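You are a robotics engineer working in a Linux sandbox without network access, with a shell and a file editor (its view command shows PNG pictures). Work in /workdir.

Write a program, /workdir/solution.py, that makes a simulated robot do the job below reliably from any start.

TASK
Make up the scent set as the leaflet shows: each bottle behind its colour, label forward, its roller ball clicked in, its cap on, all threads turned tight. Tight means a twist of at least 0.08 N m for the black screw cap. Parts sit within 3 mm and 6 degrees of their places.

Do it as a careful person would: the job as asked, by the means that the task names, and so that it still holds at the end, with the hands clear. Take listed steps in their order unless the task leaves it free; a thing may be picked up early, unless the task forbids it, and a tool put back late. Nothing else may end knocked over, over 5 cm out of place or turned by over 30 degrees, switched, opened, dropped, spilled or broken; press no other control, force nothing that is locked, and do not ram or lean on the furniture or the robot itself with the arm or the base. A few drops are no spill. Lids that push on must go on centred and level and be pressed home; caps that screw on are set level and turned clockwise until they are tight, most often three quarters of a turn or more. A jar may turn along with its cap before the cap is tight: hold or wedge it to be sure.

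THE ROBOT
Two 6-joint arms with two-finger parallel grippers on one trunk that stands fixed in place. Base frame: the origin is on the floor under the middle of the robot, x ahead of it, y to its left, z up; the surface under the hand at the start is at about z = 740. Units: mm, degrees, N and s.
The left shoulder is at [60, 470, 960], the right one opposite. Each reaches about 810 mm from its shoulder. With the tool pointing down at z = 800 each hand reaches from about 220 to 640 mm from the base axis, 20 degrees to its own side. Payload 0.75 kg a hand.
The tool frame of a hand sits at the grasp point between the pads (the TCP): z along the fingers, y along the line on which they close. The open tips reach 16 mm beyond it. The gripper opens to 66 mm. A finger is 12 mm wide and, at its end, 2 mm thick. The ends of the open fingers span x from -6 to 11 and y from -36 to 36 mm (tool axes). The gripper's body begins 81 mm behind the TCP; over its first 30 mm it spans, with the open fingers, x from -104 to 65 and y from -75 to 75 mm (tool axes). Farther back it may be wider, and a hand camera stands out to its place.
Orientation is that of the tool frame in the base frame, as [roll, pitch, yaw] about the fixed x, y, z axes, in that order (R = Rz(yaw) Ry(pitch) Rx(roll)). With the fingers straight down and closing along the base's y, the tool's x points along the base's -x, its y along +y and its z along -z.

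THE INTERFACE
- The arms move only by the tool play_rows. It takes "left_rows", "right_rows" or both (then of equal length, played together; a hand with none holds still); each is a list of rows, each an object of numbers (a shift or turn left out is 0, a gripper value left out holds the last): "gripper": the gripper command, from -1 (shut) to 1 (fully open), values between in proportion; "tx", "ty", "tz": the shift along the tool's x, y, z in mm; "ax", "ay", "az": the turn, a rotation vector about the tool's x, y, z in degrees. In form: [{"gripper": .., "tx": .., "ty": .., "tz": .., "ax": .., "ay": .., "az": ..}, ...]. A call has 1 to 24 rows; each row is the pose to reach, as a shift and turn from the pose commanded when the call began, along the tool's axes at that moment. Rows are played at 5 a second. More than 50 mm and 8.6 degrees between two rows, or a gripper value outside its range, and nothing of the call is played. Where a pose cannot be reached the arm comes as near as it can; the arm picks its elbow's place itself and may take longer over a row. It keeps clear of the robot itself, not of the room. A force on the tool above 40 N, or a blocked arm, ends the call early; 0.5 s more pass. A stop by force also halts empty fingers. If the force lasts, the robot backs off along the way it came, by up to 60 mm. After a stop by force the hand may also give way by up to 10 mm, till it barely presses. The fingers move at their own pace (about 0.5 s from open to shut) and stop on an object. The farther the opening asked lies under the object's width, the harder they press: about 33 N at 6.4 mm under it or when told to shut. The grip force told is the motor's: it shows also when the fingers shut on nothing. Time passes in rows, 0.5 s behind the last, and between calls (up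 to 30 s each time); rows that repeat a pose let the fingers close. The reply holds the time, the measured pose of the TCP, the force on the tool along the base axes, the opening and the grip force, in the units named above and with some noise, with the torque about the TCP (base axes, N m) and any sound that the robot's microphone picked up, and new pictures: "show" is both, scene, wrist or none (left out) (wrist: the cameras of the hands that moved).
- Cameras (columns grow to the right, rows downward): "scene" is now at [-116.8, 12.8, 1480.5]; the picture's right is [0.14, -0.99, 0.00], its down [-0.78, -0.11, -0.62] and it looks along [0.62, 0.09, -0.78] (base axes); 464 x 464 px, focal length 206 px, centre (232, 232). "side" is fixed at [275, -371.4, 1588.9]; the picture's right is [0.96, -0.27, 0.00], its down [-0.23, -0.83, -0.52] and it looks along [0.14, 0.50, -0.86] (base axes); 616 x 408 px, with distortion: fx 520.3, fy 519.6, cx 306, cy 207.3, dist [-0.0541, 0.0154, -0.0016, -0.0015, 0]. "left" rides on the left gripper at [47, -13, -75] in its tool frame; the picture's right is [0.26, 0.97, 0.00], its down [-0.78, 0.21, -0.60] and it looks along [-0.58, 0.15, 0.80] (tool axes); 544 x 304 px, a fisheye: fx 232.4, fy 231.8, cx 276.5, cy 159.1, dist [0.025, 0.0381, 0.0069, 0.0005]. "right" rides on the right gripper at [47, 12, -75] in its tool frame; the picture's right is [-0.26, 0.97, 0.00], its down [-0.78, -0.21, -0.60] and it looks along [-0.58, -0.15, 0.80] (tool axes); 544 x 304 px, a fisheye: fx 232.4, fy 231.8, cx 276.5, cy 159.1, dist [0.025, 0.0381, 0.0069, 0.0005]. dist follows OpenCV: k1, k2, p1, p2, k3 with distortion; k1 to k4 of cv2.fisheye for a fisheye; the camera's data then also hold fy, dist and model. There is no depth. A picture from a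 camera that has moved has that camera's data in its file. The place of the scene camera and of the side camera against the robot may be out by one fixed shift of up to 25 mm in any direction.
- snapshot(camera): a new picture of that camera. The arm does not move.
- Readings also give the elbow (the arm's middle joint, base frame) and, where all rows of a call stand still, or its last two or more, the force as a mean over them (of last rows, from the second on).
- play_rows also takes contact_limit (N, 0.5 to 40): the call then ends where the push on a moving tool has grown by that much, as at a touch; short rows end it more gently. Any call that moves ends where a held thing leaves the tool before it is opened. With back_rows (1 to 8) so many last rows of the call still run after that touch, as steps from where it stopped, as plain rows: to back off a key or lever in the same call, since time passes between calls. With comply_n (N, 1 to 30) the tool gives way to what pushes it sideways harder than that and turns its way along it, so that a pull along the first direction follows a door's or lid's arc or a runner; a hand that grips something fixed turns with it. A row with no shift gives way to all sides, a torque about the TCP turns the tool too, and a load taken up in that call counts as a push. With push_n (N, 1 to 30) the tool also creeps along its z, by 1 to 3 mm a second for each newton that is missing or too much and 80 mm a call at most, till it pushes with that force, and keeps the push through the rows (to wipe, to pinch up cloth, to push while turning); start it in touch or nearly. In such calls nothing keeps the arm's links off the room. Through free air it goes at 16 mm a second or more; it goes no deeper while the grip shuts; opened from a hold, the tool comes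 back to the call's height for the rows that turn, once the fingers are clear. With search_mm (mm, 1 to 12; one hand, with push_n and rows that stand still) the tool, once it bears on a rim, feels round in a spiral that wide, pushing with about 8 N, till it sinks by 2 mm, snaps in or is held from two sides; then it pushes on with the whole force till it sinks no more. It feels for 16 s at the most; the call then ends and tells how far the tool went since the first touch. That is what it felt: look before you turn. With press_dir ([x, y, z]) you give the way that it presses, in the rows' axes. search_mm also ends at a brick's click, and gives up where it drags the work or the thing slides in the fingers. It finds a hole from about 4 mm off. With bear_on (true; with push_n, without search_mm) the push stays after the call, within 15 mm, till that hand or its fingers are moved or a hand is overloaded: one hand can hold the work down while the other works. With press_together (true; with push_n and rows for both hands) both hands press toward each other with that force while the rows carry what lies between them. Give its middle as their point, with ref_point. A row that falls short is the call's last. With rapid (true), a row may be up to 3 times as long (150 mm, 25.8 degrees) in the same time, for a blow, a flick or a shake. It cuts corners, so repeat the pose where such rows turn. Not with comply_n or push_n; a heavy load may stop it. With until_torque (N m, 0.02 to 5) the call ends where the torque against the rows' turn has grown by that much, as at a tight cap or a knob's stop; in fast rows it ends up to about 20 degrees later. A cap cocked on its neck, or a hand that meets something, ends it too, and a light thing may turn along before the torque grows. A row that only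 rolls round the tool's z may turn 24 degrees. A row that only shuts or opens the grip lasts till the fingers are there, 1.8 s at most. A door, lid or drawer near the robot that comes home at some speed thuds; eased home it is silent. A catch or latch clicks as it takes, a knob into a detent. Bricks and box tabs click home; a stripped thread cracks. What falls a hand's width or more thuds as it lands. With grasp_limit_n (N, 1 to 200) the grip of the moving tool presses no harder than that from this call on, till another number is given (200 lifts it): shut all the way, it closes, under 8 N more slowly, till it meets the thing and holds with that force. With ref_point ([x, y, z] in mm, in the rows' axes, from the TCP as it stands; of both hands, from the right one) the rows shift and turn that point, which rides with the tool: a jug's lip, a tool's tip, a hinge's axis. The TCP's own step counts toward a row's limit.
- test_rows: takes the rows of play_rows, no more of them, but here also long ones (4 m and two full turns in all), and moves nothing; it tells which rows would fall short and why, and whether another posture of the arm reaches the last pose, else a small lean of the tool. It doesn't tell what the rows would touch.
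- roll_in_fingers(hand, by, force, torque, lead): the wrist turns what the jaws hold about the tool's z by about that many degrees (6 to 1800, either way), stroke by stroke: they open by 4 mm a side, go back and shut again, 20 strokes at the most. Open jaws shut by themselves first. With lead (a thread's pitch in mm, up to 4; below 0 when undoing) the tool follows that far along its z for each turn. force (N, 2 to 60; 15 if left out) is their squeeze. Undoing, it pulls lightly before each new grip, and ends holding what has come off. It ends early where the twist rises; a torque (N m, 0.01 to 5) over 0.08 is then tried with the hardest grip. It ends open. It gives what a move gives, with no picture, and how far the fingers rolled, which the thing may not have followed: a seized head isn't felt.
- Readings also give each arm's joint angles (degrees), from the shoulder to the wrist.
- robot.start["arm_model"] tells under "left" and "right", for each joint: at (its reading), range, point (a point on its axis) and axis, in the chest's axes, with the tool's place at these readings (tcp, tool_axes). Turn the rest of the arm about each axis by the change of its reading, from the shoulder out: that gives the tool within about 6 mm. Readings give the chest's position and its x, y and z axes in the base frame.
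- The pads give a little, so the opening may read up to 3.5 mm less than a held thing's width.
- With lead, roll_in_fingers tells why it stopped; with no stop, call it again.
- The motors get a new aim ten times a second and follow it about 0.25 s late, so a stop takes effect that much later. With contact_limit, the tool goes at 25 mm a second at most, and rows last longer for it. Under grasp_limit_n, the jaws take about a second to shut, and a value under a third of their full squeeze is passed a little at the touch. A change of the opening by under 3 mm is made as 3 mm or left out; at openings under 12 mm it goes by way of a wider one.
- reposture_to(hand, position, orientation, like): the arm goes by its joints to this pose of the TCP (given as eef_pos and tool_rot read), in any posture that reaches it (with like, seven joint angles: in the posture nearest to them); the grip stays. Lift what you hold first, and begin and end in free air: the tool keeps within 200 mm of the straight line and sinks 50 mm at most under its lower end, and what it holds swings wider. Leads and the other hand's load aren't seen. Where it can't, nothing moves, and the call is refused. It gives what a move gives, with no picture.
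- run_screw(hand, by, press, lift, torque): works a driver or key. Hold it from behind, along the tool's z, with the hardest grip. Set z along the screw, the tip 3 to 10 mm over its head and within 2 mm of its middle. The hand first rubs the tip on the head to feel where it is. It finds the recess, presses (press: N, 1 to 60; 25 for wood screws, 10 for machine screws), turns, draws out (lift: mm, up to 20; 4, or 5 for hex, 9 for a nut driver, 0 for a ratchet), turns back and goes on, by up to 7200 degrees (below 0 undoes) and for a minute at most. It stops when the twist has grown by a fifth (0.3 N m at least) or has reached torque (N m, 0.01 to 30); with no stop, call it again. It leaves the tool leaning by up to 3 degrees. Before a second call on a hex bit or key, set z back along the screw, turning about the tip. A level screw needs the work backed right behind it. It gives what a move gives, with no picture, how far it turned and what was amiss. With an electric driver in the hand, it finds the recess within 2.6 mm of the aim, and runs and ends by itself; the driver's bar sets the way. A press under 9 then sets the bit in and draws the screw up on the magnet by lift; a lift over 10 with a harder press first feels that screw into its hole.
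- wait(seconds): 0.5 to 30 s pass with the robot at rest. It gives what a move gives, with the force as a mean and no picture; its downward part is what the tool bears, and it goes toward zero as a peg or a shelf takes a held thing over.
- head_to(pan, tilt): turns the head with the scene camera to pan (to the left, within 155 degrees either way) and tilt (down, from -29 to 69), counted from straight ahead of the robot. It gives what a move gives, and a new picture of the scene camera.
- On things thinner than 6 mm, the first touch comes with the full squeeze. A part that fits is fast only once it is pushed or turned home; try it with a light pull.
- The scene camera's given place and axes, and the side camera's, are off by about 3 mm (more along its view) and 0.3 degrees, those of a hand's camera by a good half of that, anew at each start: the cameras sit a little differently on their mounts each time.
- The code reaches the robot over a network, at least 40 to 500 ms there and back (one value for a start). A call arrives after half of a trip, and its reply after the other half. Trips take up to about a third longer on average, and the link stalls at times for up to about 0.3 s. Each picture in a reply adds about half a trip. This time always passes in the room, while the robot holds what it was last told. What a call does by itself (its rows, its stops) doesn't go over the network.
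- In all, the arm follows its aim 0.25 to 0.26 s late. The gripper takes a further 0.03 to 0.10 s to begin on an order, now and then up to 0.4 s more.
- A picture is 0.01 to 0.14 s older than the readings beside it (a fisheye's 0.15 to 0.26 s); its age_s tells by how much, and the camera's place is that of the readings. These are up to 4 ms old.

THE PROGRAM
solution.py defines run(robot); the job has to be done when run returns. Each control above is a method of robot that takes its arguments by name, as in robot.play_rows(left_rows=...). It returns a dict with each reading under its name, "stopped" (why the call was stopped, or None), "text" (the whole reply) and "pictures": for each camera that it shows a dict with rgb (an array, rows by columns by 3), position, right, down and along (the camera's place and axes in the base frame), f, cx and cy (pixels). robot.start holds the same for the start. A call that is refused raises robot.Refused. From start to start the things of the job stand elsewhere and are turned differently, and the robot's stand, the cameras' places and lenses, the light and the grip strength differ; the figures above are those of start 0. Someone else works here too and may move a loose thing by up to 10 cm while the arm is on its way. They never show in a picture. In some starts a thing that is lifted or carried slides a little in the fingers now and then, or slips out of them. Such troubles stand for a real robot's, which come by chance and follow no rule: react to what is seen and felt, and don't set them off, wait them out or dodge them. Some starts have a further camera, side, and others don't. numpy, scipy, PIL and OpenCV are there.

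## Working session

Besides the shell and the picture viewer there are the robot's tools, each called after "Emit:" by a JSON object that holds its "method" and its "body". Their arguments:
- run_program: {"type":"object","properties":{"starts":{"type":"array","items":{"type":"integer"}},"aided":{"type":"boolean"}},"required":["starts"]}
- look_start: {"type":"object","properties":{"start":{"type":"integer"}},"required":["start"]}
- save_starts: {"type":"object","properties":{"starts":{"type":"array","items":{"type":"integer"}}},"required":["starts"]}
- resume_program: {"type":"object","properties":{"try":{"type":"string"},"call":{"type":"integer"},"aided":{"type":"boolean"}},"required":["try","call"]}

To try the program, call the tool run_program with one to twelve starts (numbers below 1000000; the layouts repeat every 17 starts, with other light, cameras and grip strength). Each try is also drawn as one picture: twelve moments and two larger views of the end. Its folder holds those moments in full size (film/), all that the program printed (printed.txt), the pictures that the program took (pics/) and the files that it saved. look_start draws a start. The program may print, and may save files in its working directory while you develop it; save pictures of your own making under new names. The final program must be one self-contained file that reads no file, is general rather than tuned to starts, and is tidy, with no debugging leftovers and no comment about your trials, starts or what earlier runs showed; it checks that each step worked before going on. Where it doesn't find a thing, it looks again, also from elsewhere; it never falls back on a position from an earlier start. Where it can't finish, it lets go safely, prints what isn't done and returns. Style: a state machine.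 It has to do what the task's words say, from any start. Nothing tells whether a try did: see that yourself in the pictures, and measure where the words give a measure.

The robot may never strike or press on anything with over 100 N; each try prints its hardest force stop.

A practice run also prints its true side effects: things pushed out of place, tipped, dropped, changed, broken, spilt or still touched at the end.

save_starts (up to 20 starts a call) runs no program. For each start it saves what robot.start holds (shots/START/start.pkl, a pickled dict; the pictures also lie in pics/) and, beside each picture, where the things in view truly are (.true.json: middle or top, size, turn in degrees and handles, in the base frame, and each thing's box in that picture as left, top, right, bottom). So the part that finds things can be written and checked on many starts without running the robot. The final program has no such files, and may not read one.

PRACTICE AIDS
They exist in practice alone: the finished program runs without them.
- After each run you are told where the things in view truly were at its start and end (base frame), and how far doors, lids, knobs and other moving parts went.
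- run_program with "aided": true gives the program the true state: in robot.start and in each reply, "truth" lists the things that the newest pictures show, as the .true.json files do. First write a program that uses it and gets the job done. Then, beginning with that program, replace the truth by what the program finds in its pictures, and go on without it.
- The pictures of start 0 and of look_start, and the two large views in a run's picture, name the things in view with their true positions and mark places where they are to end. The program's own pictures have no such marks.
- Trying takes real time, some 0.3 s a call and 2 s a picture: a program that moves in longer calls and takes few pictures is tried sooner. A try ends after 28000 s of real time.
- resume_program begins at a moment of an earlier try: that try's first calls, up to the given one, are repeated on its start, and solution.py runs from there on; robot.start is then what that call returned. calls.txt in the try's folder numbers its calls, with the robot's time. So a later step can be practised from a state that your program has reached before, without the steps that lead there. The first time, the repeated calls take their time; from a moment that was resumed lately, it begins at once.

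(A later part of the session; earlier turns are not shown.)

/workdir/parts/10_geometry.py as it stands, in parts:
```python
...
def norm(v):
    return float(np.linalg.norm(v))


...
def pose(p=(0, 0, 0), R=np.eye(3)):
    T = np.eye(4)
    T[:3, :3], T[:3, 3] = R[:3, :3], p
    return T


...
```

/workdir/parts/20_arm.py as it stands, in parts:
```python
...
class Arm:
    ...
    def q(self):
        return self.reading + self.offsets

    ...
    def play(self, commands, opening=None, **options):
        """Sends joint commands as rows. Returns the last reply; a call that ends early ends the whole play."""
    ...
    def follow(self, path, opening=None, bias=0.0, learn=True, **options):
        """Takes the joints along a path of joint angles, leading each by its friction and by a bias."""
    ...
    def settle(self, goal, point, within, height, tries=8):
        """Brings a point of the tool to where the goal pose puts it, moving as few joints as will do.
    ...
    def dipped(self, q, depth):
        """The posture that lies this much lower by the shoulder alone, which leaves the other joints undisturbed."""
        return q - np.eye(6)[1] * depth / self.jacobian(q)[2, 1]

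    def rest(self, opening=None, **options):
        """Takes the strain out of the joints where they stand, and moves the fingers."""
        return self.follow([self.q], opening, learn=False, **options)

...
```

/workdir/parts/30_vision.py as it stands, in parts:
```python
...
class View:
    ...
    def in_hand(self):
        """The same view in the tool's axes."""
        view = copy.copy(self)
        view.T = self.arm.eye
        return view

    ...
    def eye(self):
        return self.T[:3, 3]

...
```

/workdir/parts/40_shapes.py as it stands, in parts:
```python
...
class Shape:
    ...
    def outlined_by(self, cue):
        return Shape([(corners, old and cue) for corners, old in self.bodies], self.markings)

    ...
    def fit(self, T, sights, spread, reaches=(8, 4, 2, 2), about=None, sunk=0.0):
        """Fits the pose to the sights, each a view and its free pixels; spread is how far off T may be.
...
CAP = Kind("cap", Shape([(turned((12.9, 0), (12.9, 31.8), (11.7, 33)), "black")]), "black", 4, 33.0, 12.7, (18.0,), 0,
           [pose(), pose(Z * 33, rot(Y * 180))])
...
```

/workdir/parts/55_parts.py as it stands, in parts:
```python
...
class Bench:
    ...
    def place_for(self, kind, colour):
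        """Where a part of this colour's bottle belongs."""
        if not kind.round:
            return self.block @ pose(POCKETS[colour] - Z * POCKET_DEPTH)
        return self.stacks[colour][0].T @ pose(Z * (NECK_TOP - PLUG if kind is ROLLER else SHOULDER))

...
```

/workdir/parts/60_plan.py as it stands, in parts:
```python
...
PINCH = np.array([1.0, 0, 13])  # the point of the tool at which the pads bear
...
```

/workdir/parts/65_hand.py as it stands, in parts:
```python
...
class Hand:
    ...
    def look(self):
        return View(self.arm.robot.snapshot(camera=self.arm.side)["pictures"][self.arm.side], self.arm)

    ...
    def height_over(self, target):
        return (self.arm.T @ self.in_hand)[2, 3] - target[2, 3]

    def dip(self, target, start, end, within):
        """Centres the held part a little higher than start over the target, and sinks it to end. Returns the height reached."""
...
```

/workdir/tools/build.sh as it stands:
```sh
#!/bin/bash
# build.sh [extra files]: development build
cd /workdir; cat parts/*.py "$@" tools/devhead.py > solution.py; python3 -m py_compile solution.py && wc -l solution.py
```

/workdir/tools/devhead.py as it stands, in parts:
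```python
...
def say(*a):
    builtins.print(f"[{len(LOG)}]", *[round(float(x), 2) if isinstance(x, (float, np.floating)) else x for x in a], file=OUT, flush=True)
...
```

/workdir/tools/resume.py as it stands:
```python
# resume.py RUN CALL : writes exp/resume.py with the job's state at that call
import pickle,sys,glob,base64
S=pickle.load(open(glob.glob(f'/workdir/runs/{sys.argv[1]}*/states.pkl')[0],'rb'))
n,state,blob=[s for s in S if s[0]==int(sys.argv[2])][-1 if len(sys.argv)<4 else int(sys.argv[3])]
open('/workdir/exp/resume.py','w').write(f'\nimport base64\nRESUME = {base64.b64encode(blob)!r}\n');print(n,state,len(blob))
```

```bash
cd /workdir && cat > exp/e9.py <<'E'

def truth_of(robot, name, near):
    ts = [t for t in robot.last.get("truth") or [] if name in t["name"] and "centre" in t]
    t = min(ts, key=lambda t: norm(np.array(t["centre"]) - near)) if ts else None
    return t and {k: v for k, v in t.items() if k not in ("size", "name")}

def experiment(job, robot):
    hand = job.hand; arm = hand.arm; bench = job.bench; bottle = bench.stacks[job.colour][0]
    target = bench.place_for(CAP, job.colour)
    def tell(): hand.look(); say(truth_of(robot, "cap", target[:3, 3] + Z * 20), truth_of(robot, "pink", target[:3, 3]))
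    h = hand.dip(target, 10, 6, 0.6); tell()
    for end in (4, 2, 0, -2):
        d = arm.follow([arm.dipped(arm.q, hand.height_over(target) - end)], learn=False)
        say(end, (arm.T @ hand.in_hand)[:3, 3] - target[:3, 3], arm.force, arm.torque, d.get("heard"))
        if hand.height_over(target) > end + 2.5: break
    tell()
    q0 = arm.q
    for i in range(12):
        c = arm.command + np.eye(6)[5] * 15
        d = arm.play([c - np.eye(6)[5] * 7.5, c, c])
        say(i, (arm.T @ hand.in_hand)[:3, 3] - target[:3, 3], arm.force, arm.torque, d.get("heard"), arm.command - arm.reading, arm.q[5])
        if i % 3 == 2: tell()
        if abs(arm.torque[2]) > 0.15: break
E
python3 tools/resume.py 019 16 && tools/build.sh exp/resume.py exp/e9.py
```

```text
16 click_roller 19523
1797 solution.py
```

Emit:
{"method": "resume_program", "body": {"try": "019_start1", "call": 274, "aided": true}}

```text
start 1: the program ran to its end; ended at 444 s after 30 calls; force stops 0; side effects: scent cap0 is still touched; picture: runs/020_start1/film.png
truly, at the start (base frame, mm): marble tester block middle [476.0, 85.0, 769.0], turned 153.0 degrees; pink scent bottle middle [474.0, 265.0, 790.0], turned -101.0 degrees; green scent bottle middle [558.0, 184.0, 790.0], turned -89.0 degrees; purple scent bottle middle [468.0, 190.0, 790.0], turned -85.0 degrees; orange scent bottle middle [564.0, 259.0, 790.0], turned -98.0 degrees; roller ball middle [421.0, -162.0, 768.0], turned -94.0 degrees; black screw cap middle [407.0, -226.0, 769.0], turned -94.0 degrees; roller ball middle [465.0, -165.0, 768.0], turned -94.0 degrees; black screw cap middle [456.0, -242.0, 769.0], turned -94.0 degrees; roller ball middle [509.0, -169.0, 768.0], turned -94.0 degrees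; black screw cap middle [507.0, -234.0, 769.0], turned -94.0 degrees; roller ball middle [553.0, -172.0, 768.0], turned -94.0 degrees; black screw cap middle [556.0, -249.0, 769.0], turned -94.0 degrees; blue work board middle [500.0, 13.0, 752.0], turned -94.0 degrees
truly, at the end (base frame, mm): marble tester block middle [251.0, -28.0, 757.0], turned 92.0 degrees; pink scent bottle middle [245.0, -110.0, 788.0], turned 91.0 degrees; green scent bottle middle [243.0, -56.0, 788.0], turned 92.0 degrees; purple scent bottle middle [242.0, -2.0, 788.0], turned 92.0 degrees; orange scent bottle middle [240.0, 54.0, 788.0], turned 91.0 degrees; roller ball middle [423.0, -162.0, 768.0], turned -94.0 degrees; black screw cap middle [246.0, -107.0, 836.0], turned 175.0 degrees; roller ball middle [246.0, -107.0, 830.0], turned -1.0 degrees; black screw cap middle [458.0, -242.0, 769.0], turned -94.0 degrees; roller ball middle [511.0, -169.0, 768.0], turned -94.0 degrees; black screw cap middle [509.0, -234.0, 769.0], turned -94.0 degrees; roller ball middle [554.0, -172.0, 768.0], turned -94.0 degrees; black screw cap middle [558.0, -249.0, 769.0], turned -94.0 degrees; blue work board middle [502.0, 13.0, 752.0], turned -94.0 degrees; towel middle [712.0, 434.0, 766.0], its own corners [[710.0, 341.0, 743.0], [773.0, 424.0, 743.0], [772.0, 542.0, 743.0], [653.0, 361.0, 773.0]], 20% lying open
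```

```bash
cd /workdir && cat runs/020*/out.txt
```

```text
[0] resumed in click_roller 414.1
[9]   above [0.29 1.17 0.78]
[10]   dipped [-0.31  0.14  7.83] [ 0.2 -0.3  4.8]
[11] {'centre': [246.0, -112.0, 839.0], 'yaw': -4.0, 'tilt': 1, 'foot_top_z': [823.0, 856.0]} {'centre': [245.0, -111.0, 787.0], 'yaw': 92.0, 'tilt': 0, 'foot_top_z': [750.0, 825.0]}
[12] 4 [-0.46 -0.4   4.96] [-4.9 -8.6  2. ] [ 0.35 -0.22 -0.06] None
[13] 2 [-0.36 -0.4   4.96] [-2.5 -5.   7.9] [-0.22  0.04 -0.01] None
[14] {'centre': [246.0, -112.0, 837.0], 'yaw': -5.0, 'tilt': 1, 'foot_top_z': [820.0, 853.0]} {'centre': [245.0, -112.0, 788.0], 'yaw': 92.0, 'tilt': 1, 'foot_top_z': [750.0, 825.0]}
[15] 0 [-0.82 -0.14  4.65] [-0.7 -2.2  7.7] [-0.3   0.02  0.08] None [-0.03  0.83 -0.    0.15 -0.    0.1 ] -14.09
[16] 1 [-1.22  0.06  4.57] [ 0.4 -1.1  7.8] [-0.11  0.26 -0.04] None [-0.07  0.86 -0.07  0.19  0.11 -0.01] 1.01
[17] 2 [-1.52  0.3   4.47] [ 0.  -1.   8.3] [-0.16  0.24  0.  ] None [-0.08  0.84 -0.06  0.19  0.12 -0.15] 16.16
[18] {'centre': [244.0, -111.0, 836.0], 'yaw': -50.0, 'tilt': 1, 'foot_top_z': [820.0, 853.0]} {'centre': [244.0, -111.0, 788.0], 'yaw': 92.0, 'tilt': 1, 'foot_top_z': [750.0, 825.0]}
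[19] 3 [-1.67  0.48  4.45] [-0.3 -0.5  6.4] [-0.16  0.11  0.11] None [-0.06  0.81 -0.01  0.17  0.06  0.33] 30.68
[20] 4 [-1.65  0.76  4.35] [-1.  -1.2  7.3] [-0.18  0.17  0.05] None [-0.03  0.8  -0.01  0.16  0.09  0.2 ] 45.81
[21] 5 [-1.78  1.2   4.45] [-2.5 -4.7  6. ] [ 0.1  -0.07  0.11] None [ 0.01  0.82 -0.01  0.04  0.12  0.3 ] 60.7
[22] {'centre': [244.0, -109.0, 836.0], 'yaw': -94.0, 'tilt': 2, 'foot_top_z': [819.0, 853.0]} {'centre': [244.0, -111.0, 788.0], 'yaw': 92.0, 'tilt': 2, 'foot_top_z': [750.0, 826.0]}
[23] 6 [-1.7   1.63  4.34] [-1.  -1.6  5.6] [-0.14  0.07  0.11] None [ 0.    0.8  -0.01  0.07  0.16  0.35] 75.66
[24] 7 [-1.57  2.1   4.21] [-3.9 -7.8  5.2] [ 0.45 -0.23  0.11] None [0.01 0.69 0.15 0.05 0.01 0.31] 90.7
[25] 8 [-1.32  2.51  4.21] [1.3 2.6 5.8] [-0.24  0.13  0.05] None [0.01 0.69 0.15 0.07 0.04 0.33] 105.67
[26] {'centre': [244.0, -107.0, 836.0], 'yaw': -139.0, 'tilt': 3, 'foot_top_z': [819.0, 853.0]} {'centre': [245.0, -110.0, 788.0], 'yaw': 92.0, 'tilt': 3, 'foot_top_z': [750.0, 826.0]}
[27] 9 [-1.11  2.74  4.09] [-0.9 -2.2  4.3] [ 0.19 -0.16  0.05] None [-0.01  0.65  0.19  0.1  -0.    0.24] 120.76
[28] 10 [-0.73  2.94  4.09] [-3.7 -4.1  3.8] [ 0.4  -0.37  0.12] None [-0.    0.66  0.18  0.11  0.04  0.41] 135.6
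[29] 11 [-0.41  2.96  4.08] [-0.4  0.2  5.7] [-0.22  0.03  0.15] None [-0.    0.68  0.14  0.13  0.08  0.2 ] 150.8
[30] {'centre': [246.0, -107.0, 836.0], 'yaw': 175.0, 'tilt': 4, 'foot_top_z': [818.0, 853.0]} {'centre': [245.0, -110.0, 788.0], 'yaw': 91.0, 'tilt': 3, 'foot_top_z': [750.0, 827.0]}
```

```bash
cd /workdir && cat > exp/e9.py <<'E'

def truth_of(robot, name, near):
    ts = [t for t in robot.last.get("truth") or [] if name in t["name"] and "centre" in t]
    t = min(ts, key=lambda t: norm(np.array(t["centre"]) - near)) if ts else None
    return t and {k: v for k, v in t.items() if k not in ("size", "name")}

def experiment(job, robot):
    hand = job.hand; arm = hand.arm; bench = job.bench; bottle = bench.stacks[job.colour][0]
    target = bench.place_for(CAP, job.colour)
    E6 = np.eye(6)[5]
    def tell(): v = hand.look(); say(truth_of(robot, "cap", target[:3, 3] + Z * 20), truth_of(robot, "pink", target[:3, 3])); return v
    def see(v):
        T, s = CAP.shape.outlined_by("any").fit(hand.in_hand, [(v.in_hand(), v.free)], [3, 3, 1.5, 1, 1, 1], (12, 6, 3, 2), PINCH); say("in tool", T[:3, 3], s); return T
    arm.rest(36); see(tell())
    for k in range(3):
        arm.follow(list(np.linspace(arm.q, arm.q - E6 * 100, 14)[1:])); T = see(tell())
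    goal = arm.T @ pose(T[:3, 3] * [1, 1, 0])
    arm.settle(goal, T[:3, 3] * [0, 0, 1], 0.6, 2.0); see(tell())
    arm.rest(0); say(arm.width, arm.grip_force); see(tell())
    for i in range(40):
        c = arm.command + E6 * 7.5
        d = arm.play([c, c])
        lag = (arm.command - arm.reading)
        say(i, (arm.T @ hand.in_hand)[:3, 3] - target[:3, 3], arm.force, arm.torque, d.get("heard"), lag, arm.q[5])
        if i % 6 == 5: tell()
        if lag[5] > 0.8: break
    tell()
E
python3 tools/resume.py 020 30 && tools/build.sh exp/resume.py exp/e9.py
```

```text
30 click_roller 19569
1801 solution.py
```

Emit:
{"method": "resume_program", "body": {"try": "020_start1", "call": 304, "aided": true}}

```text
start 1: the program ran to its end; ended at 504 s after 60 calls; force stops 0; side effects: scent cap0 is still touched; picture: runs/021_start1/film.png
truly, at the start (base frame, mm): marble tester block middle [476.0, 85.0, 769.0], turned 153.0 degrees; pink scent bottle middle [474.0, 265.0, 790.0], turned -101.0 degrees; green scent bottle middle [558.0, 184.0, 790.0], turned -89.0 degrees; purple scent bottle middle [468.0, 190.0, 790.0], turned -85.0 degrees; orange scent bottle middle [564.0, 259.0, 790.0], turned -98.0 degrees; roller ball middle [421.0, -162.0, 768.0], turned -94.0 degrees; black screw cap middle [407.0, -226.0, 769.0], turned -94.0 degrees; roller ball middle [465.0, -165.0, 768.0], turned -94.0 degrees; black screw cap middle [456.0, -242.0, 769.0], turned -94.0 degrees; roller ball middle [509.0, -169.0, 768.0], turned -94.0 degrees; black screw cap middle [507.0, -234.0, 769.0], turned -94.0 degrees; roller ball middle [553.0, -172.0, 768.0], turned -94.0 degrees; black screw cap middle [556.0, -249.0, 769.0], turned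 -94.0 degrees; blue work board middle [500.0, 13.0, 752.0], turned -94.0 degrees
truly, at the end (base frame, mm): marble tester block middle [251.0, -28.0, 757.0], turned 92.0 degrees; pink scent bottle middle [245.0, -112.0, 790.0], turned 91.0 degrees; green scent bottle middle [243.0, -56.0, 788.0], turned 92.0 degrees; purple scent bottle middle [242.0, -2.0, 788.0], turned 92.0 degrees; orange scent bottle middle [240.0, 53.0, 788.0], turned 91.0 degrees; roller ball middle [423.0, -162.0, 768.0], turned -94.0 degrees; black screw cap middle [244.0, -111.0, 835.0], turned -130.0 degrees; black screw cap middle [458.0, -242.0, 769.0], turned -94.0 degrees; roller ball middle [511.0, -169.0, 768.0], turned -94.0 degrees; black screw cap middle [509.0, -234.0, 769.0], turned -94.0 degrees; roller ball middle [554.0, -172.0, 768.0], turned -94.0 degrees; black screw cap middle [558.0, -249.0, 769.0], turned -94.0 degrees; blue work board middle [502.0, 13.0, 752.0], turned -94.0 degrees; towel middle [712.0, 434.0, 766.0], its own corners [[710.0, 341.0, 743.0], [773.0, 424.0, 743.0], [772.0, 542.0, 743.0], [653.0, 361.0, 773.0]], 20% lying open
```

```bash
cd /workdir && cat runs/021*/out.txt
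```

```text
[0] resumed in click_roller 444.2
[2] {'centre': [245.0, -111.0, 835.0], 'yaw': 176.0, 'tilt': 0, 'foot_top_z': [819.0, 852.0]} {'centre': [245.0, -111.0, 787.0], 'yaw': 92.0, 'tilt': 0, 'foot_top_z': [750.0, 825.0]}
[2] in tool [-1.48 -0.77 28.39] 0.94
[4] {'centre': [245.0, -111.0, 835.0], 'yaw': 176.0, 'tilt': 0, 'foot_top_z': [819.0, 852.0]} {'centre': [245.0, -111.0, 787.0], 'yaw': 92.0, 'tilt': 0, 'foot_top_z': [750.0, 825.0]}
[4] in tool [-0.14 -1.68 29.33] 0.9
[6] {'centre': [245.0, -111.0, 835.0], 'yaw': 176.0, 'tilt': 0, 'foot_top_z': [819.0, 852.0]} {'centre': [245.0, -111.0, 787.0], 'yaw': 92.0, 'tilt': 0, 'foot_top_z': [750.0, 825.0]}
[6] in tool [-0.2   0.62 29.74] 0.94
[8] {'centre': [245.0, -111.0, 835.0], 'yaw': 176.0, 'tilt': 0, 'foot_top_z': [819.0, 852.0]} {'centre': [245.0, -111.0, 787.0], 'yaw': 92.0, 'tilt': 0, 'foot_top_z': [750.0, 825.0]}
[8] in tool [-1.07  0.64 28.34] 0.88
[11] {'centre': [245.0, -111.0, 835.0], 'yaw': 176.0, 'tilt': 0, 'foot_top_z': [819.0, 852.0]} {'centre': [245.0, -111.0, 787.0], 'yaw': 92.0, 'tilt': 0, 'foot_top_z': [750.0, 825.0]}
[11] in tool [-0.05 -0.21 27.88] 0.82
[12] 23.9 26.3
[13] {'centre': [245.0, -111.0, 835.0], 'yaw': 176.0, 'tilt': 0, 'foot_top_z': [819.0, 852.0]} {'centre': [245.0, -111.0, 788.0], 'yaw': 92.0, 'tilt': 0, 'foot_top_z': [750.0, 825.0]}
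[13] in tool [ 0.35 -0.1  27.16] 0.96
[14] 0 [-0.8   0.32  3.12] [-1.8 -1.8  0. ] [ 0.36 -0.17  0.06] None [-0.03 -0.13 -0.17  0.15  0.36  0.05] -141.99
[15] 1 [-1.07  0.38  3.1 ] [-1.2 -0.7  0.5] [ 0.22 -0.09  0.08] None [-0.03 -0.16 -0.12  0.04  0.29  0.42] -134.87
[16] 2 [-1.62  0.55  3.11] [ 1.4  4.  -0.3] [0.15 0.   0.06] None [-0.12 -0.15 -0.14  0.03  0.31  0.44] -127.39
[17] 3 [-1.88  0.82  3.23] [ 1.1  3.5 -1.1] [-0.05  0.01  0.11] None [-0.18 -0.14 -0.12  0.02  0.34  0.38] -119.83
[18] 4 [-1.97  0.74  3.32] [-1.3 -1.8  1. ] [ 0.15 -0.08  0.09] None [-0.19 -0.16 -0.07  0.    0.26  0.37] -112.32
[19] 5 [-1.66  0.81  3.24] [ 1.3  2.3 -0.2] [ 0.03 -0.02  0.1 ] None [-0.15 -0.18 -0.06 -0.03  0.34  0.3 ] -104.75
[20] {'centre': [243.0, -110.0, 835.0], 'yaw': 132.0, 'tilt': 2, 'foot_top_z': [818.0, 852.0]} {'centre': [244.0, -111.0, 788.0], 'yaw': 92.0, 'tilt': 2, 'foot_top_z': [750.0, 826.0]}
[21] 6 [-1.69  0.74  3.24] [ 1.8  1.9 -0.4] [0.11 0.13 0.  ] None [-0.14 -0.2  -0.03 -0.08  0.32  0.12] -97.06
[22] 7 [-1.61  0.64  3.27] [ 1.   2.2 -0.1] [0.12 0.09 0.  ] None [-0.12 -0.16 -0.09 -0.08  0.42  0.7 ] -90.15
[23] 8 [-1.23  0.36  3.28] [1.6 2.3 0.2] [ 0.04 -0.04  0.03] None [-0.12 -0.17 -0.06  0.05  0.4   0.39] -82.34
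[24] 9 [-1.21  0.1   3.48] [2.8 4.6 0.1] [ 0.13  0.06 -0.06] None [-0.1  -0.16 -0.04  0.05  0.34  0.17] -74.62
[25] 10 [-1.08 -0.15  3.49] [1.2 3.5 0. ] [ 0.18 -0.05  0.02] None [-0.09 -0.18 -0.01  0.11  0.3   0.41] -67.35
[26] 11 [-1.11 -0.4   3.49] [-1.  -1.1  0.5] [ 0.45 -0.13 -0.04] None [-0.07 -0.19  0.01  0.09  0.25 -0.1 ] -59.35
[27] {'centre': [244.0, -110.0, 835.0], 'yaw': 85.0, 'tilt': 1, 'foot_top_z': [818.0, 852.0]} {'centre': [244.0, -111.0, 788.0], 'yaw': 92.0, 'tilt': 1, 'foot_top_z': [750.0, 826.0]}
[28] 12 [-1.19 -0.47  3.51] [2.2 3.7 0.6] [ 0.29 -0.12  0.06] None [-0.11 -0.16 -0.04  0.19  0.33  0.38] -52.33
[29] 13 [-1.26 -0.92  3.49] [1.6 3.8 0.2] [ 0.27 -0.07  0.  ] None [-0.05 -0.19 -0.    0.13  0.2   0.35] -44.79
[30] 14 [-1.71 -1.66  3.28] [ 1.6  3.1 -0.5] [ 0.   -0.06  0.08] None [-0.1  -0.19 -0.06  0.25  0.11  0.13] -37.07
[31] 15 [-2.11 -1.96  3.26] [-0.3 -1.9 -0.6] [ 0.15 -0.15  0.11] None [-0.08 -0.21 -0.04  0.18 -0.    0.08] -29.53
[32] 16 [-2.05 -1.5   3.29] [ 3.3  5.7 -0.6] [-0.2   0.1   0.05] None [-0.06 -0.18 -0.06  0.14  0.16  0.24] -22.19
[33] 17 [-2.32 -1.62  3.29] [0.3 1.  0. ] [ 0.18 -0.08  0.03] None [-0.07 -0.18 -0.07  0.13  0.13  0.26] -14.7
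[34] {'centre': [244.0, -111.0, 835.0], 'yaw': 39.0, 'tilt': 1, 'foot_top_z': [818.0, 852.0]} {'centre': [245.0, -111.0, 789.0], 'yaw': 89.0, 'tilt': 1, 'foot_top_z': [751.0, 826.0]}
[35] 18 [-2.82 -1.71  3.28] [1.3 0.9 0.6] [ 0.13 -0.1   0.12] None [-0.07 -0.16 -0.11  0.06  0.12  0.22] -7.17
[36] 19 [-3.   -1.27  3.28] [2.7 6.  0. ] [-0.26  0.09  0.11] None [-0.06 -0.22  0.   -0.01  0.05  0.5 ] 0.05
[37] 20 [-3.37 -1.22  3.38] [-0.9 -2.8  0.5] [ 0.36 -0.19  0.11] None [-0.08 -0.2  -0.01 -0.04  0.04  0.44] 7.61
[38] 21 [-3.85 -0.93  3.27] [ 2.1  5.5 -0.2] [-0.23  0.23  0.02] None [-0.11 -0.22 -0.01 -0.1   0.05  0.19] 15.36
[39] 22 [-4.45 -0.69  3.29] [ 0.1  1.8 -0.3] [ 0.32 -0.15  0.11] None [-0.2  -0.15 -0.11 -0.04  0.16  0.51] 22.55
[40] 23 [-5.1  -0.31  3.28] [1.5 4.7 0.1] [0.02 0.09 0.04] None [-0.32 -0.2  -0.05  0.02  0.07  0.1 ] 30.45
[41] {'centre': [243.0, -110.0, 835.0], 'yaw': -6.0, 'tilt': 2, 'foot_top_z': [818.0, 852.0]} {'centre': [244.0, -111.0, 789.0], 'yaw': 91.0, 'tilt': 2, 'foot_top_z': [751.0, 827.0]}
[42] 24 [-5.32 -0.05  3.38] [-0.1  2.2 -0.2] [ 0.06 -0.11  0.11] None [-0.29 -0.16 -0.07 -0.1   0.11  0.52] 37.54
[43] 25 [-5.38  0.32  3.39] [-0.3  0.2  0.1] [ 0.34 -0.1   0.07] None [-0.32 -0.15 -0.09 -0.05  0.18  0.37] 45.19
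[44] 26 [-5.56  0.59  3.39] [-0.7  0.8  0.1] [ 0.2  -0.09  0.14] None [-0.33 -0.15 -0.1  -0.09  0.21  0.2 ] 52.86
[45] 27 [-5.7   0.78  3.4 ] [-0.3 -0.8 -1.1] [ 0.23 -0.03  0.07] None [-0.33 -0.1  -0.17 -0.11  0.3   0.1 ] 60.45
[46] 28 [-5.84  1.12  3.38] [1.2 5.2 0.5] [0.04 0.07 0.13] None [-0.37 -0.15 -0.09 -0.09  0.23  0.44] 67.61
[47] 29 [-5.43  1.72  3.39] [ 1.5  4.5 -0.2] [0.07 0.01 0.07] None [-0.34 -0.18 -0.03 -0.11  0.29  0.46] 75.09
[48] {'centre': [242.0, -109.0, 835.0], 'yaw': -52.0, 'tilt': 3, 'foot_top_z': [817.0, 852.0]} {'centre': [244.0, -111.0, 789.0], 'yaw': 92.0, 'tilt': 3, 'foot_top_z': [751.0, 827.0]}
[49] 30 [-5.17  2.04  3.31] [1.9 4.7 0. ] [0.13 0.08 0.05] None [-0.35 -0.16 -0.08 -0.06  0.43  0.39] 82.66
[50] 31 [-4.53  2.09  2.99] [-0.3  0.1 -0.4] [ 0.19 -0.06  0.07] None [-0.24 -0.23 -0.04 -0.1   0.44  0.48] 90.07
[51] 32 [-3.94  1.63  3.19] [ 2.1  6.2 -0.6] [ 0.17  0.07 -0.01] None [-0.15 -0.16 -0.1  -0.08  0.44  0.32] 97.73
[52] 33 [-3.54  1.56  3.18] [-0.1  1.2  0.8] [ 0.3  -0.09  0.  ] None [-0.12 -0.16 -0.1  -0.04  0.42  0.39] 105.16
[53] 34 [-3.22  1.55  3.37] [1.6 3.6 0.5] [ 0.38 -0.06 -0.03] None [-0.14 -0.18 -0.03  0.09  0.32  0.16] 112.89
[54] 35 [-2.89  1.24  3.45] [ 0.1 -1.3 -0.5] [ 0.41 -0.12  0.02] None [-0.1  -0.16 -0.05  0.12  0.27  0.05] 120.51
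[55] {'centre': [245.0, -111.0, 835.0], 'yaw': -99.0, 'tilt': 1, 'foot_top_z': [818.0, 851.0]} {'centre': [244.0, -111.0, 789.0], 'yaw': 92.0, 'tilt': 1, 'foot_top_z': [752.0, 827.0]}
[56] 36 [-2.83  0.94  3.35] [ 0.1 -2.5 -0.2] [ 0.44 -0.12 -0.01] None [-0.14 -0.1  -0.16  0.24  0.34 -0.08] 128.14
[57] 37 [-2.51  0.42  3.3 ] [0.9 0.1 0.3] [ 0.29 -0.09  0.01] None [-0.08 -0.16 -0.08  0.24  0.12 -0.25] 135.81
[58] 38 [-2.47  0.48  3.19] [ 1.1 -0.1  0.5] [ 0.03 -0.11  0.1 ] None [-0.08 -0.17 -0.08  0.22  0.12 -0.15] 143.21
[59] 39 [-2.42  0.54  3.19] [1.4 5.  0.1] [-0.05 -0.1   0.11] None [-0.09 -0.15 -0.11  0.21  0.16 -0.04] 150.6
[60] {'centre': [244.0, -111.0, 835.0], 'yaw': -130.0, 'tilt': 0, 'foot_top_z': [818.0, 851.0]} {'centre': [245.0, -112.0, 790.0], 'yaw': 91.0, 'tilt': 0, 'foot_top_z': [752.0, 827.0]}
```

```bash
cd /workdir && cat > exp/e9.py <<'E'

def truth_of(robot, name, near):
    ts = [t for t in robot.last.get("truth") or [] if name in t["name"] and "centre" in t]
    t = min(ts, key=lambda t: norm(np.array(t["centre"]) - near)) if ts else None
    return t and {k: v for k, v in t.items() if k not in ("size", "name")}

def experiment(job, robot):
    hand = job.hand; arm = hand.arm; bench = job.bench; bottle = bench.stacks[job.colour][0]
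    target = bench.place_for(CAP, job.colour)
    E6 = np.eye(6)[5]
    def tell(): v = hand.look(); say(truth_of(robot, "cap", target[:3, 3] + Z * 20), truth_of(robot, "pink", target[:3, 3])); return v
    def see(v):
        T, s = CAP.shape.outlined_by("any").fit(hand.in_hand, [(v.in_hand(), v.free)], [3, 3, 1.5, 1, 1, 1], (12, 6, 3, 2), PINCH); say("in tool", T[:3, 3], s); return T
    arm.rest(36)
    arm.follow(list(np.linspace(arm.q, arm.q - E6 * 300, 40)[1:])); T = see(tell())
    goal = arm.T @ pose(T[:3, 3] * [1, 1, 0])
    arm.settle(goal, T[:3, 3] * [0, 0, 1], 0.6, 2.0); see(tell())
    arm.rest(0); say(arm.width, arm.grip_force); hand.in_hand = see(tell())
    step, n = 5.0, 0
    for i in range(90):
        c = arm.command + E6 * step
        d = arm.play([c, c])
        lag = (arm.command - arm.reading)
        say(i, (arm.T @ hand.in_hand)[:3, 3] - target[:3, 3], arm.force, arm.torque, d.get("heard"), lag, arm.q[5])
        if lag[5] > 0.8: step = 3.0; n += 1
        if i % 8 == 7 or n: tell()
        if n > 25 or arm.q[5] > 165: break
    tell()
E
python3 tools/resume.py 021 60 && tools/build.sh exp/resume.py exp/e9.py
```

```text
60 click_roller 19569
1802 solution.py
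```

Emit:
{"method": "resume_program", "body": {"try": "021_start1", "call": 364, "aided": true}}

```text
start 1: the program ran to its end; ended at 594 s after 86 calls; force stops 0; side effects: scent cap0 is still touched; picture: runs/022_start1/film.png
truly, at the start (base frame, mm): marble tester block middle [476.0, 85.0, 769.0], turned 153.0 degrees; pink scent bottle middle [474.0, 265.0, 790.0], turned -101.0 degrees; green scent bottle middle [558.0, 184.0, 790.0], turned -89.0 degrees; purple scent bottle middle [468.0, 190.0, 790.0], turned -85.0 degrees; orange scent bottle middle [564.0, 259.0, 790.0], turned -98.0 degrees; roller ball middle [421.0, -162.0, 768.0], turned -94.0 degrees; black screw cap middle [407.0, -226.0, 769.0], turned -94.0 degrees; roller ball middle [465.0, -165.0, 768.0], turned -94.0 degrees; black screw cap middle [456.0, -242.0, 769.0], turned -94.0 degrees; roller ball middle [509.0, -169.0, 768.0], turned -94.0 degrees; black screw cap middle [507.0, -234.0, 769.0], turned -94.0 degrees; roller ball middle [553.0, -172.0, 768.0], turned -94.0 degrees; black screw cap middle [556.0, -249.0, 769.0], turned -94.0 degrees; blue work board middle [500.0, 13.0, 752.0], turned -94.0 degrees
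truly, at the end (base frame, mm): marble tester block middle [251.0, -28.0, 757.0], turned 92.0 degrees; pink scent bottle middle [245.0, -111.0, 790.0], turned 90.0 degrees; green scent bottle middle [243.0, -56.0, 788.0], turned 92.0 degrees; purple scent bottle middle [242.0, -2.0, 788.0], turned 92.0 degrees; orange scent bottle middle [240.0, 53.0, 788.0], turned 91.0 degrees; roller ball middle [423.0, -162.0, 768.0], turned -94.0 degrees; black screw cap middle [245.0, -111.0, 832.0], turned -90.0 degrees; black screw cap middle [458.0, -242.0, 769.0], turned -94.0 degrees; roller ball middle [511.0, -169.0, 768.0], turned -94.0 degrees; black screw cap middle [509.0, -234.0, 769.0], turned -94.0 degrees; roller ball middle [554.0, -172.0, 768.0], turned -94.0 degrees; black screw cap middle [558.0, -249.0, 769.0], turned -94.0 degrees; blue work board middle [502.0, 13.0, 752.0], turned -94.0 degrees; towel middle [712.0, 434.0, 766.0], its own corners [[710.0, 341.0, 743.0], [773.0, 424.0, 743.0], [772.0, 542.0, 743.0], [653.0, 361.0, 773.0]], 20% lying open
```

```bash
cd /workdir && cut -c1-190 runs/022*/out.txt | sed "s/'centre': //g; s/'foot_top_z': //g"
```

```text
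[0] resumed in click_roller 503.7
[4] {[245.0, -112.0, 833.0], 'yaw': -130.0, 'tilt': 0, [816.0, 849.0]} {[245.0, -112.0, 787.0], 'yaw': 91.0, 'tilt': 0, [750.0, 825.0]}
[4] in tool [ 1.29 -0.11 29.89] 0.77
[13] {[245.0, -112.0, 833.0], 'yaw': -130.0, 'tilt': 0, [816.0, 849.0]} {[245.0, -112.0, 787.0], 'yaw': 91.0, 'tilt': 0, [750.0, 825.0]}
[13] in tool [ 0.09 -0.09 29.75] 0.71
[14] 23.4 25.3
[15] {[245.0, -111.0, 833.0], 'yaw': -130.0, 'tilt': 0, [816.0, 849.0]} {[245.0, -111.0, 788.0], 'yaw': 91.0, 'tilt': 0, [750.0, 825.0]}
[15] in tool [ 0.62  0.35 28.78] 0.81
[16] 0 [-0.7  -0.11  4.09] [2.7 5.2 0.2] [-0.02  0.11  0.05] None [-0.1  -0.23  0.    0.18  0.11 -0.25] -144.56
[17] 1 [-0.83  0.07  3.99] [1.2 3.2 0.8] [ 0.1  -0.02  0.08] None [-0.07 -0.23 -0.01  0.05  0.17  0.25] -140.07
[18] 2 [-1.15 -0.01  4.09] [3.2 6.2 0.2] [0.01 0.01 0.07] None [-0.12 -0.21 -0.02  0.1   0.14  0.08] -134.9
[19] 3 [-1.39  0.04  4.09] [ 2.5  3.4 -0.4] [ 0.27  0.06 -0.03] None [-0.13 -0.22 -0.02  0.04  0.13 -0.18] -129.63
[20] 4 [-1.5   0.19  4.1 ] [ 1.7  3.1 -0.6] [ 0.41  0.   -0.04] None [-0.17 -0.23  0.01  0.08  0.13 -0.25] -124.57
[21] 5 [-1.73  0.36  4.21] [-1.6 -1.6  0.6] [ 0.51 -0.03 -0.05] None [-0.21 -0.21 -0.    0.08  0.16 -0.09] -119.72
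[22] 6 [-1.66  0.41  4.21] [-0.3  1.1  0.2] [ 0.33  0.02 -0.02] None [-0.2  -0.23  0.03  0.08  0.15  0.01] -114.83
[23] 7 [-1.81  0.59  4.22] [-2.1 -2.7  0. ] [ 0.46 -0.01 -0.05] None [-0.19 -0.21  0.01 -0.01  0.21 -0.04] -109.77
[24] {[244.0, -110.0, 833.0], 'yaw': -170.0, 'tilt': 2, [816.0, 850.0]} {[244.0, -111.0, 788.0], 'yaw': 92.0, 'tilt': 2, [750.0, 826.0]}
[25] 8 [-1.74  0.52  4.32] [-2.3 -2.6 -0.2] [ 0.39 -0.03  0.01] None [-0.21 -0.24  0.07  0.06  0.13 -0.11] -104.71
[26] 9 [-1.76  0.62  4.34] [3.2 6.8 0.3] [-0.08  0.09  0.07] None [-0.23 -0.2   0.01  0.09  0.24  0.13] -99.95
[27] 10 [-1.71  0.55  4.34] [ 2.3  4.9 -0.4] [0.01 0.09 0.03] None [-0.23 -0.23  0.07  0.12  0.17  0.19] -95.01
[28] 11 [-1.63  0.52  4.35] [3.8 5.4 0.1] [-0.08  0.1   0.05] None [-0.25 -0.23  0.07  0.21  0.17 -0.01] -89.8
[29] 12 [-1.59  0.52  4.35] [3.  5.4 0.7] [-0.1   0.06  0.06] None [-0.2  -0.21  0.03  0.11  0.24  0.18] -85.0
[30] 13 [-1.64  0.51  4.36] [-0.8 -1.8 -1.1] [ 0.54 -0.27  0.01] None [-0.19 -0.2   0.01  0.1   0.27  0.16] -79.98
[31] 14 [-1.48  0.26  4.36] [ 0.1  0.5 -0.4] [ 0.42 -0.03 -0.04] None [-0.19 -0.21  0.03  0.19  0.22 -0.01] -74.81
[32] 15 [-1.43  0.15  4.36] [2.4 5.2 0.5] [0.05 0.03 0.05] None [-0.18 -0.19  0.    0.2   0.25  0.07] -69.89
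[33] {[244.0, -110.0, 833.0], 'yaw': 149.0, 'tilt': 2, [816.0, 850.0]} {[244.0, -111.0, 788.0], 'yaw': 92.0, 'tilt': 2, [750.0, 826.0]}
[34] 16 [-1.2  -0.32  4.34] [0.4 1.7 1.1] [ 0.22 -0.22  0.12] None [-0.1  -0.22  0.05  0.18  0.12  0.24] -65.05
[35] 17 [-1.36 -0.31  4.45] [1.6 3.3 0.2] [ 0.17 -0.05  0.05] None [-0.11 -0.19  0.01  0.18  0.15  0.  ] -59.82
[36] 18 [-1.31 -0.56  4.54] [1.  2.  0.1] [ 0.02 -0.1   0.03] None [-0.13 -0.2   0.05  0.27  0.05 -0.28] -54.53
[37] 19 [-1.39 -0.52  4.54] [0.8 2.2 0.7] [ 0.08 -0.05  0.05] None [-0.07 -0.17  0.01  0.13  0.11  0.14] -49.95
[38] 20 [-1.44 -0.73  4.54] [-0.1 -1.3 -0.3] [ 0.42 -0.09 -0.04] None [-0.08 -0.16 -0.01  0.19  0.08 -0.01] -44.8
[39] 21 [-1.4  -0.38  4.45] [ 0.2  3.5 -0.3] [ 0.11 -0.18  0.09] None [-0.06 -0.19  0.02  0.12  0.14  0.34] -40.15
[40] 22 [-1.67 -0.39  4.44] [0.2 1.1 0.5] [ 0.41 -0.1  -0.04] None [-0.11 -0.21  0.04  0.19  0.07 -0.25] -34.56
[41] 23 [-1.91 -0.49  4.54] [-0.7 -1.5 -0.1] [ 0.11 -0.13  0.05] None [-0.16 -0.2   0.05  0.26  0.01 -0.04] -29.78
[42] {[245.0, -110.0, 833.0], 'yaw': 108.0, 'tilt': 1, [816.0, 850.0]} {[245.0, -111.0, 789.0], 'yaw': 91.0, 'tilt': 1, [751.0, 827.0]}
[43] 24 [-1.89 -0.44  4.54] [1.6 3.2 0.8] [-0.01 -0.15  0.08] None [-0.08 -0.18  0.03  0.1   0.04  0.24] -25.05
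[44] 25 [-2.04 -0.4   4.54] [ 2.5  3.8 -0.2] [ 0.04 -0.03  0.04] None [-0.1  -0.17  0.01  0.13  0.05 -0.09] -19.72
[45] 26 [-2.18 -0.59  4.53] [1.  2.5 0.1] [ 0.04 -0.09  0.07] None [-0.13 -0.17 -0.    0.19  0.   -0.04] -14.78
[46] 27 [-2.22 -0.35  4.43] [1.7 3.3 0.3] [ 0.16 -0.12  0.04] None [-0.15 -0.21  0.05  0.2  -0.01 -0.04] -9.77
[47] 28 [-2.41 -0.33  4.31] [1.1 2.3 0.1] [ 0.08 -0.08  0.08] None [-0.11 -0.26  0.09  0.08 -0.08 -0.02] -4.79
[48] 29 [-2.42 -0.03  4.33] [ 2.2  5.5 -0.4] [-0.18  0.1   0.1 ] None [-0.13 -0.22  0.04  0.1   0.03  0.37] -0.19
[49] 30 [-2.78  0.12  4.32] [-0.1  1.3  0.2] [-0.07 -0.01  0.07] None [-0.15 -0.23  0.06  0.05 -0.    0.2 ] 4.98
[50] 31 [-3.3   0.18  4.52] [-2. -2.  0.] [ 0.36  0.   -0.01] None [-0.24 -0.16 -0.01  0.08  0.01 -0.17] 10.35
[51] {[244.0, -110.0, 833.0], 'yaw': 68.0, 'tilt': 1, [816.0, 850.0]} {[245.0, -111.0, 789.0], 'yaw': 90.0, 'tilt': 1, [751.0, 827.0]}
[52] 32 [-3.54  0.13  4.51] [ 0.3 -0.5  0. ] [ 0.1  -0.12  0.12] None [-0.24 -0.15 -0.04  0.05  0.   -0.12] 15.31
[53] 33 [-3.45  0.6   4.52] [ 2.5  5.8 -0.7] [-0.28  0.14  0.1 ] None [-0.26 -0.2   0.04  0.05 -0.    0.08] 20.11
[54] 34 [-3.98  0.47  4.41] [0.7 0.3 0.3] [ 0.13 -0.11  0.15] None [-0.29 -0.15 -0.06  0.01  0.04 -0.01] 25.19
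[55] 35 [-4.11  0.7   4.4 ] [2.2 4.5 0.3] [-0.02 -0.03  0.11] None [-0.31 -0.2   0.02  0.   -0.04  0.2 ] 29.99
[56] 36 [-4.22  0.8   4.4 ] [-0.4  1.2 -0.4] [ 0.37 -0.05  0.06] None [-0.28 -0.16 -0.04 -0.11  0.03  0.11] 35.08
[57] 37 [-4.2   1.1   4.42] [ 0.5  3.8 -0.6] [ 0.04 -0.08  0.13] None [-0.3  -0.14 -0.07 -0.09  0.13  0.48] 39.7
[58] 38 [-4.19  1.29  4.42] [-1.8 -1.1  0.1] [ 0.48 -0.13  0.07] None [-0.29 -0.12 -0.1  -0.13  0.19  0.32] 44.86
[59] 39 [-4.27  1.35  4.42] [2.  5.8 0.3] [0.21 0.02 0.05] None [-0.3  -0.11 -0.12 -0.14  0.2   0.42] 49.76
[60] {[244.0, -109.0, 833.0], 'yaw': 28.0, 'tilt': 2, [816.0, 850.0]} {[244.0, -111.0, 789.0], 'yaw': 92.0, 'tilt': 2, [751.0, 827.0]}
[61] 40 [-4.07  1.79  4.31] [-1.1 -1.3  0.7] [ 0.35 -0.03  0.05] None [-0.29 -0.21  0.02 -0.16  0.13  0.45] 54.73
[62] 41 [-4.15  1.84  4.31] [0.7 4.7 0.3] [0.24 0.09 0.01] None [-0.31 -0.21  0.02 -0.15  0.12  0.13] 60.06
[63] 42 [-4.22  2.    4.31] [-1.6  0.2  0.4] [ 0.29 -0.02  0.05] None [-0.33 -0.2   0.02 -0.15  0.14  0.3 ] 64.88
[64] 43 [-4.3   2.05  4.3 ] [2.  4.2 0.3] [0.11 0.07 0.09] None [-0.33 -0.21  0.02 -0.18  0.12  0.31] 69.88
[65] 44 [-4.25  2.18  4.29] [ 2.3  4.3 -1.3] [0.12 0.15 0.02] None [-0.36 -0.24  0.07 -0.14  0.07  0.14] 75.05
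[66] 45 [-4.2   2.22  4.29] [-0.8  0.3 -0.6] [0.18 0.03 0.03] None [-0.37 -0.23  0.06 -0.12  0.09  0.1 ] 80.08
[67] 46 [-4.17  2.39  4.3 ] [1.6 4.7 0. ] [0.14 0.14 0.03] None [-0.35 -0.22  0.05 -0.18  0.13  0.63] 84.55
[68] 47 [-3.99  2.63  4.31] [ 1.6  5.2 -0.6] [ 0.14  0.11 -0.02] None [-0.39 -0.24  0.08 -0.1   0.16  0.33] 89.86
[69] {[243.0, -109.0, 832.0], 'yaw': -12.0, 'tilt': 2, [815.0, 849.0]} {[244.0, -111.0, 789.0], 'yaw': 92.0, 'tilt': 2, [751.0, 827.0]}
[70] 48 [-3.59  2.59  4.22] [1.8 3.9 0.5] [0.17 0.11 0.  ] None [-0.38 -0.21  0.02 -0.02  0.27  0.06] 95.12
[71] 49 [-3.32  2.43  4.23] [-1.2 -0.7  1.1] [0.25 0.01 0.02] None [-0.34 -0.19 -0.02 -0.02  0.31  0.08] 100.11
[72] 50 [-3.04  2.12  4.12] [2.7 5.  0.1] [-0.08  0.02  0.08] None [-0.34 -0.19 -0.04  0.09  0.29  0.09] 105.1
[73] 51 [-2.68  1.79  4.2 ] [-1.2 -3.3 -0.7] [ 0.58 -0.29  0.03] None [-0.28 -0.2  -0.    0.08  0.2   0.23] 109.95
[74] 52 [-2.32  1.6   4.3 ] [ 0.5  1.6 -0.5] [ 0.36 -0.03  0.  ] None [-0.21 -0.19  0.    0.04  0.18 -0.01] 115.19
[75] 53 [-2.03  1.51  4.31] [2.  2.4 0.2] [0.18 0.02 0.04] None [-0.2  -0.18 -0.02  0.09  0.22  0.06] 120.12
[76] 54 [-1.77  1.43  4.31] [3.1 5.4 0.6] [-0.23  0.06  0.1 ] None [-0.15 -0.16 -0.05  0.05  0.26  0.32] 124.87
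[77] 55 [-1.61  1.29  4.3 ] [0.6 2.4 0.1] [ 0.31 -0.09  0.04] None [-0.14 -0.19 -0.01  0.07  0.2   0.3 ] 129.89
[78] {[245.0, -111.0, 832.0], 'yaw': -54.0, 'tilt': 1, [815.0, 849.0]} {[245.0, -111.0, 790.0], 'yaw': 92.0, 'tilt': 1, [752.0, 827.0]}
[79] 56 [-1.48  1.37  4.39] [4.6 7.3 0.1] [-0.12  0.02  0.08] None [-0.1  -0.22  0.06 -0.02  0.12  0.37] 134.81
[80] 57 [-1.39  1.24  4.39] [ 3.7  6.7 -0.4] [0.   0.   0.09] None [-0.14 -0.2   0.04  0.1   0.13  0.06] 140.12
[81] 58 [-1.35  1.09  4.48] [1.  1.9 0.4] [ 0.16 -0.11  0.05] None [-0.12 -0.21  0.07  0.07  0.06  0.09] 145.09
[82] 59 [-1.29  0.95  4.47] [1.3 2.3 0.4] [ 0.03 -0.08  0.04] None [-0.12 -0.22  0.08  0.08  0.02 -0.21] 150.39
[83] 60 [-1.11  1.28  4.4 ] [ 1.1  3.8 -0.4] [ 0.11 -0.07  0.07] None [-0.15 -0.2   0.04  0.13  0.18  0.05] 155.13
[84] 61 [-1.07  1.03  4.39] [-0.1 -1.3 -0.2] [ 0.38 -0.07 -0.03] None [-0.11 -0.2   0.03  0.08  0.15 -0.17] 160.36
[85] 62 [-1.02  0.86  4.49] [ 0.2  0.2 -0.6] [ 0.33 -0.06 -0.01] None [-0.13 -0.2   0.06  0.14  0.07 -0.21] 165.4
[86] {[245.0, -111.0, 832.0], 'yaw': -90.0, 'tilt': 0, [816.0, 849.0]} {[245.0, -111.0, 790.0], 'yaw': 90.0, 'tilt': 0, [752.0, 827.0]}
```

```bash
cd /workdir && sed -i 's/step, n = 5.0, 0/step, n = 5.0, 0; arm.play([arm.command + E6 * 7 * k for k in range(1, 8)])/; s/if n > 25 or/if n > 30 or/' exp/e9.py && python3 tools/resume.py 022 86 && tools/build.sh exp/resume.py exp/e9.py
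```

```text
86 click_roller 19566
1802 solution.py
```

Emit:
{"method": "resume_program", "body": {"try": "022_start1", "call": 450, "aided": true}}

```text
start 1: the program ran to its end; ended at 719 s after 168 calls; force stops 0; side effects: scent cap0 is still touched; picture: runs/023_start1/film.png
truly, at the start (base frame, mm): marble tester block middle [476.0, 85.0, 769.0], turned 153.0 degrees; pink scent bottle middle [474.0, 265.0, 790.0], turned -101.0 degrees; green scent bottle middle [558.0, 184.0, 790.0], turned -89.0 degrees; purple scent bottle middle [468.0, 190.0, 790.0], turned -85.0 degrees; orange scent bottle middle [564.0, 259.0, 790.0], turned -98.0 degrees; roller ball middle [421.0, -162.0, 768.0], turned -94.0 degrees; black screw cap middle [407.0, -226.0, 769.0], turned -94.0 degrees; roller ball middle [465.0, -165.0, 768.0], turned -94.0 degrees; black screw cap middle [456.0, -242.0, 769.0], turned -94.0 degrees; roller ball middle [509.0, -169.0, 768.0], turned -94.0 degrees; black screw cap middle [507.0, -234.0, 769.0], turned -94.0 degrees; roller ball middle [553.0, -172.0, 768.0], turned -94.0 degrees; black screw cap middle [556.0, -249.0, 769.0], turned -94.0 degrees; blue work board middle [500.0, 13.0, 752.0], turned -94.0 degrees
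truly, at the end (base frame, mm): marble tester block middle [257.0, -23.0, 757.0], turned 94.0 degrees; pink scent bottle middle [257.0, -107.0, 789.0], turned 94.0 degrees; green scent bottle middle [250.0, -52.0, 788.0], turned 94.0 degrees; purple scent bottle middle [247.0, 3.0, 788.0], turned 94.0 degrees; orange scent bottle middle [242.0, 58.0, 788.0], turned 95.0 degrees; roller ball middle [423.0, -162.0, 768.0], turned -94.0 degrees; black screw cap middle [260.0, -110.0, 830.0], turned 179.0 degrees; black screw cap middle [458.0, -242.0, 769.0], turned -94.0 degrees; roller ball middle [511.0, -169.0, 768.0], turned -94.0 degrees; black screw cap middle [509.0, -234.0, 769.0], turned -94.0 degrees; roller ball middle [554.0, -172.0, 768.0], turned -94.0 degrees; black screw cap middle [558.0, -249.0, 769.0], turned -94.0 degrees; blue work board middle [502.0, 13.0, 752.0], turned -94.0 degrees; towel middle [712.0, 434.0, 766.0], its own corners [[710.0, 341.0, 743.0], [773.0, 424.0, 743.0], [772.0, 542.0, 743.0], [653.0, 361.0, 773.0]], 20% lying open
```

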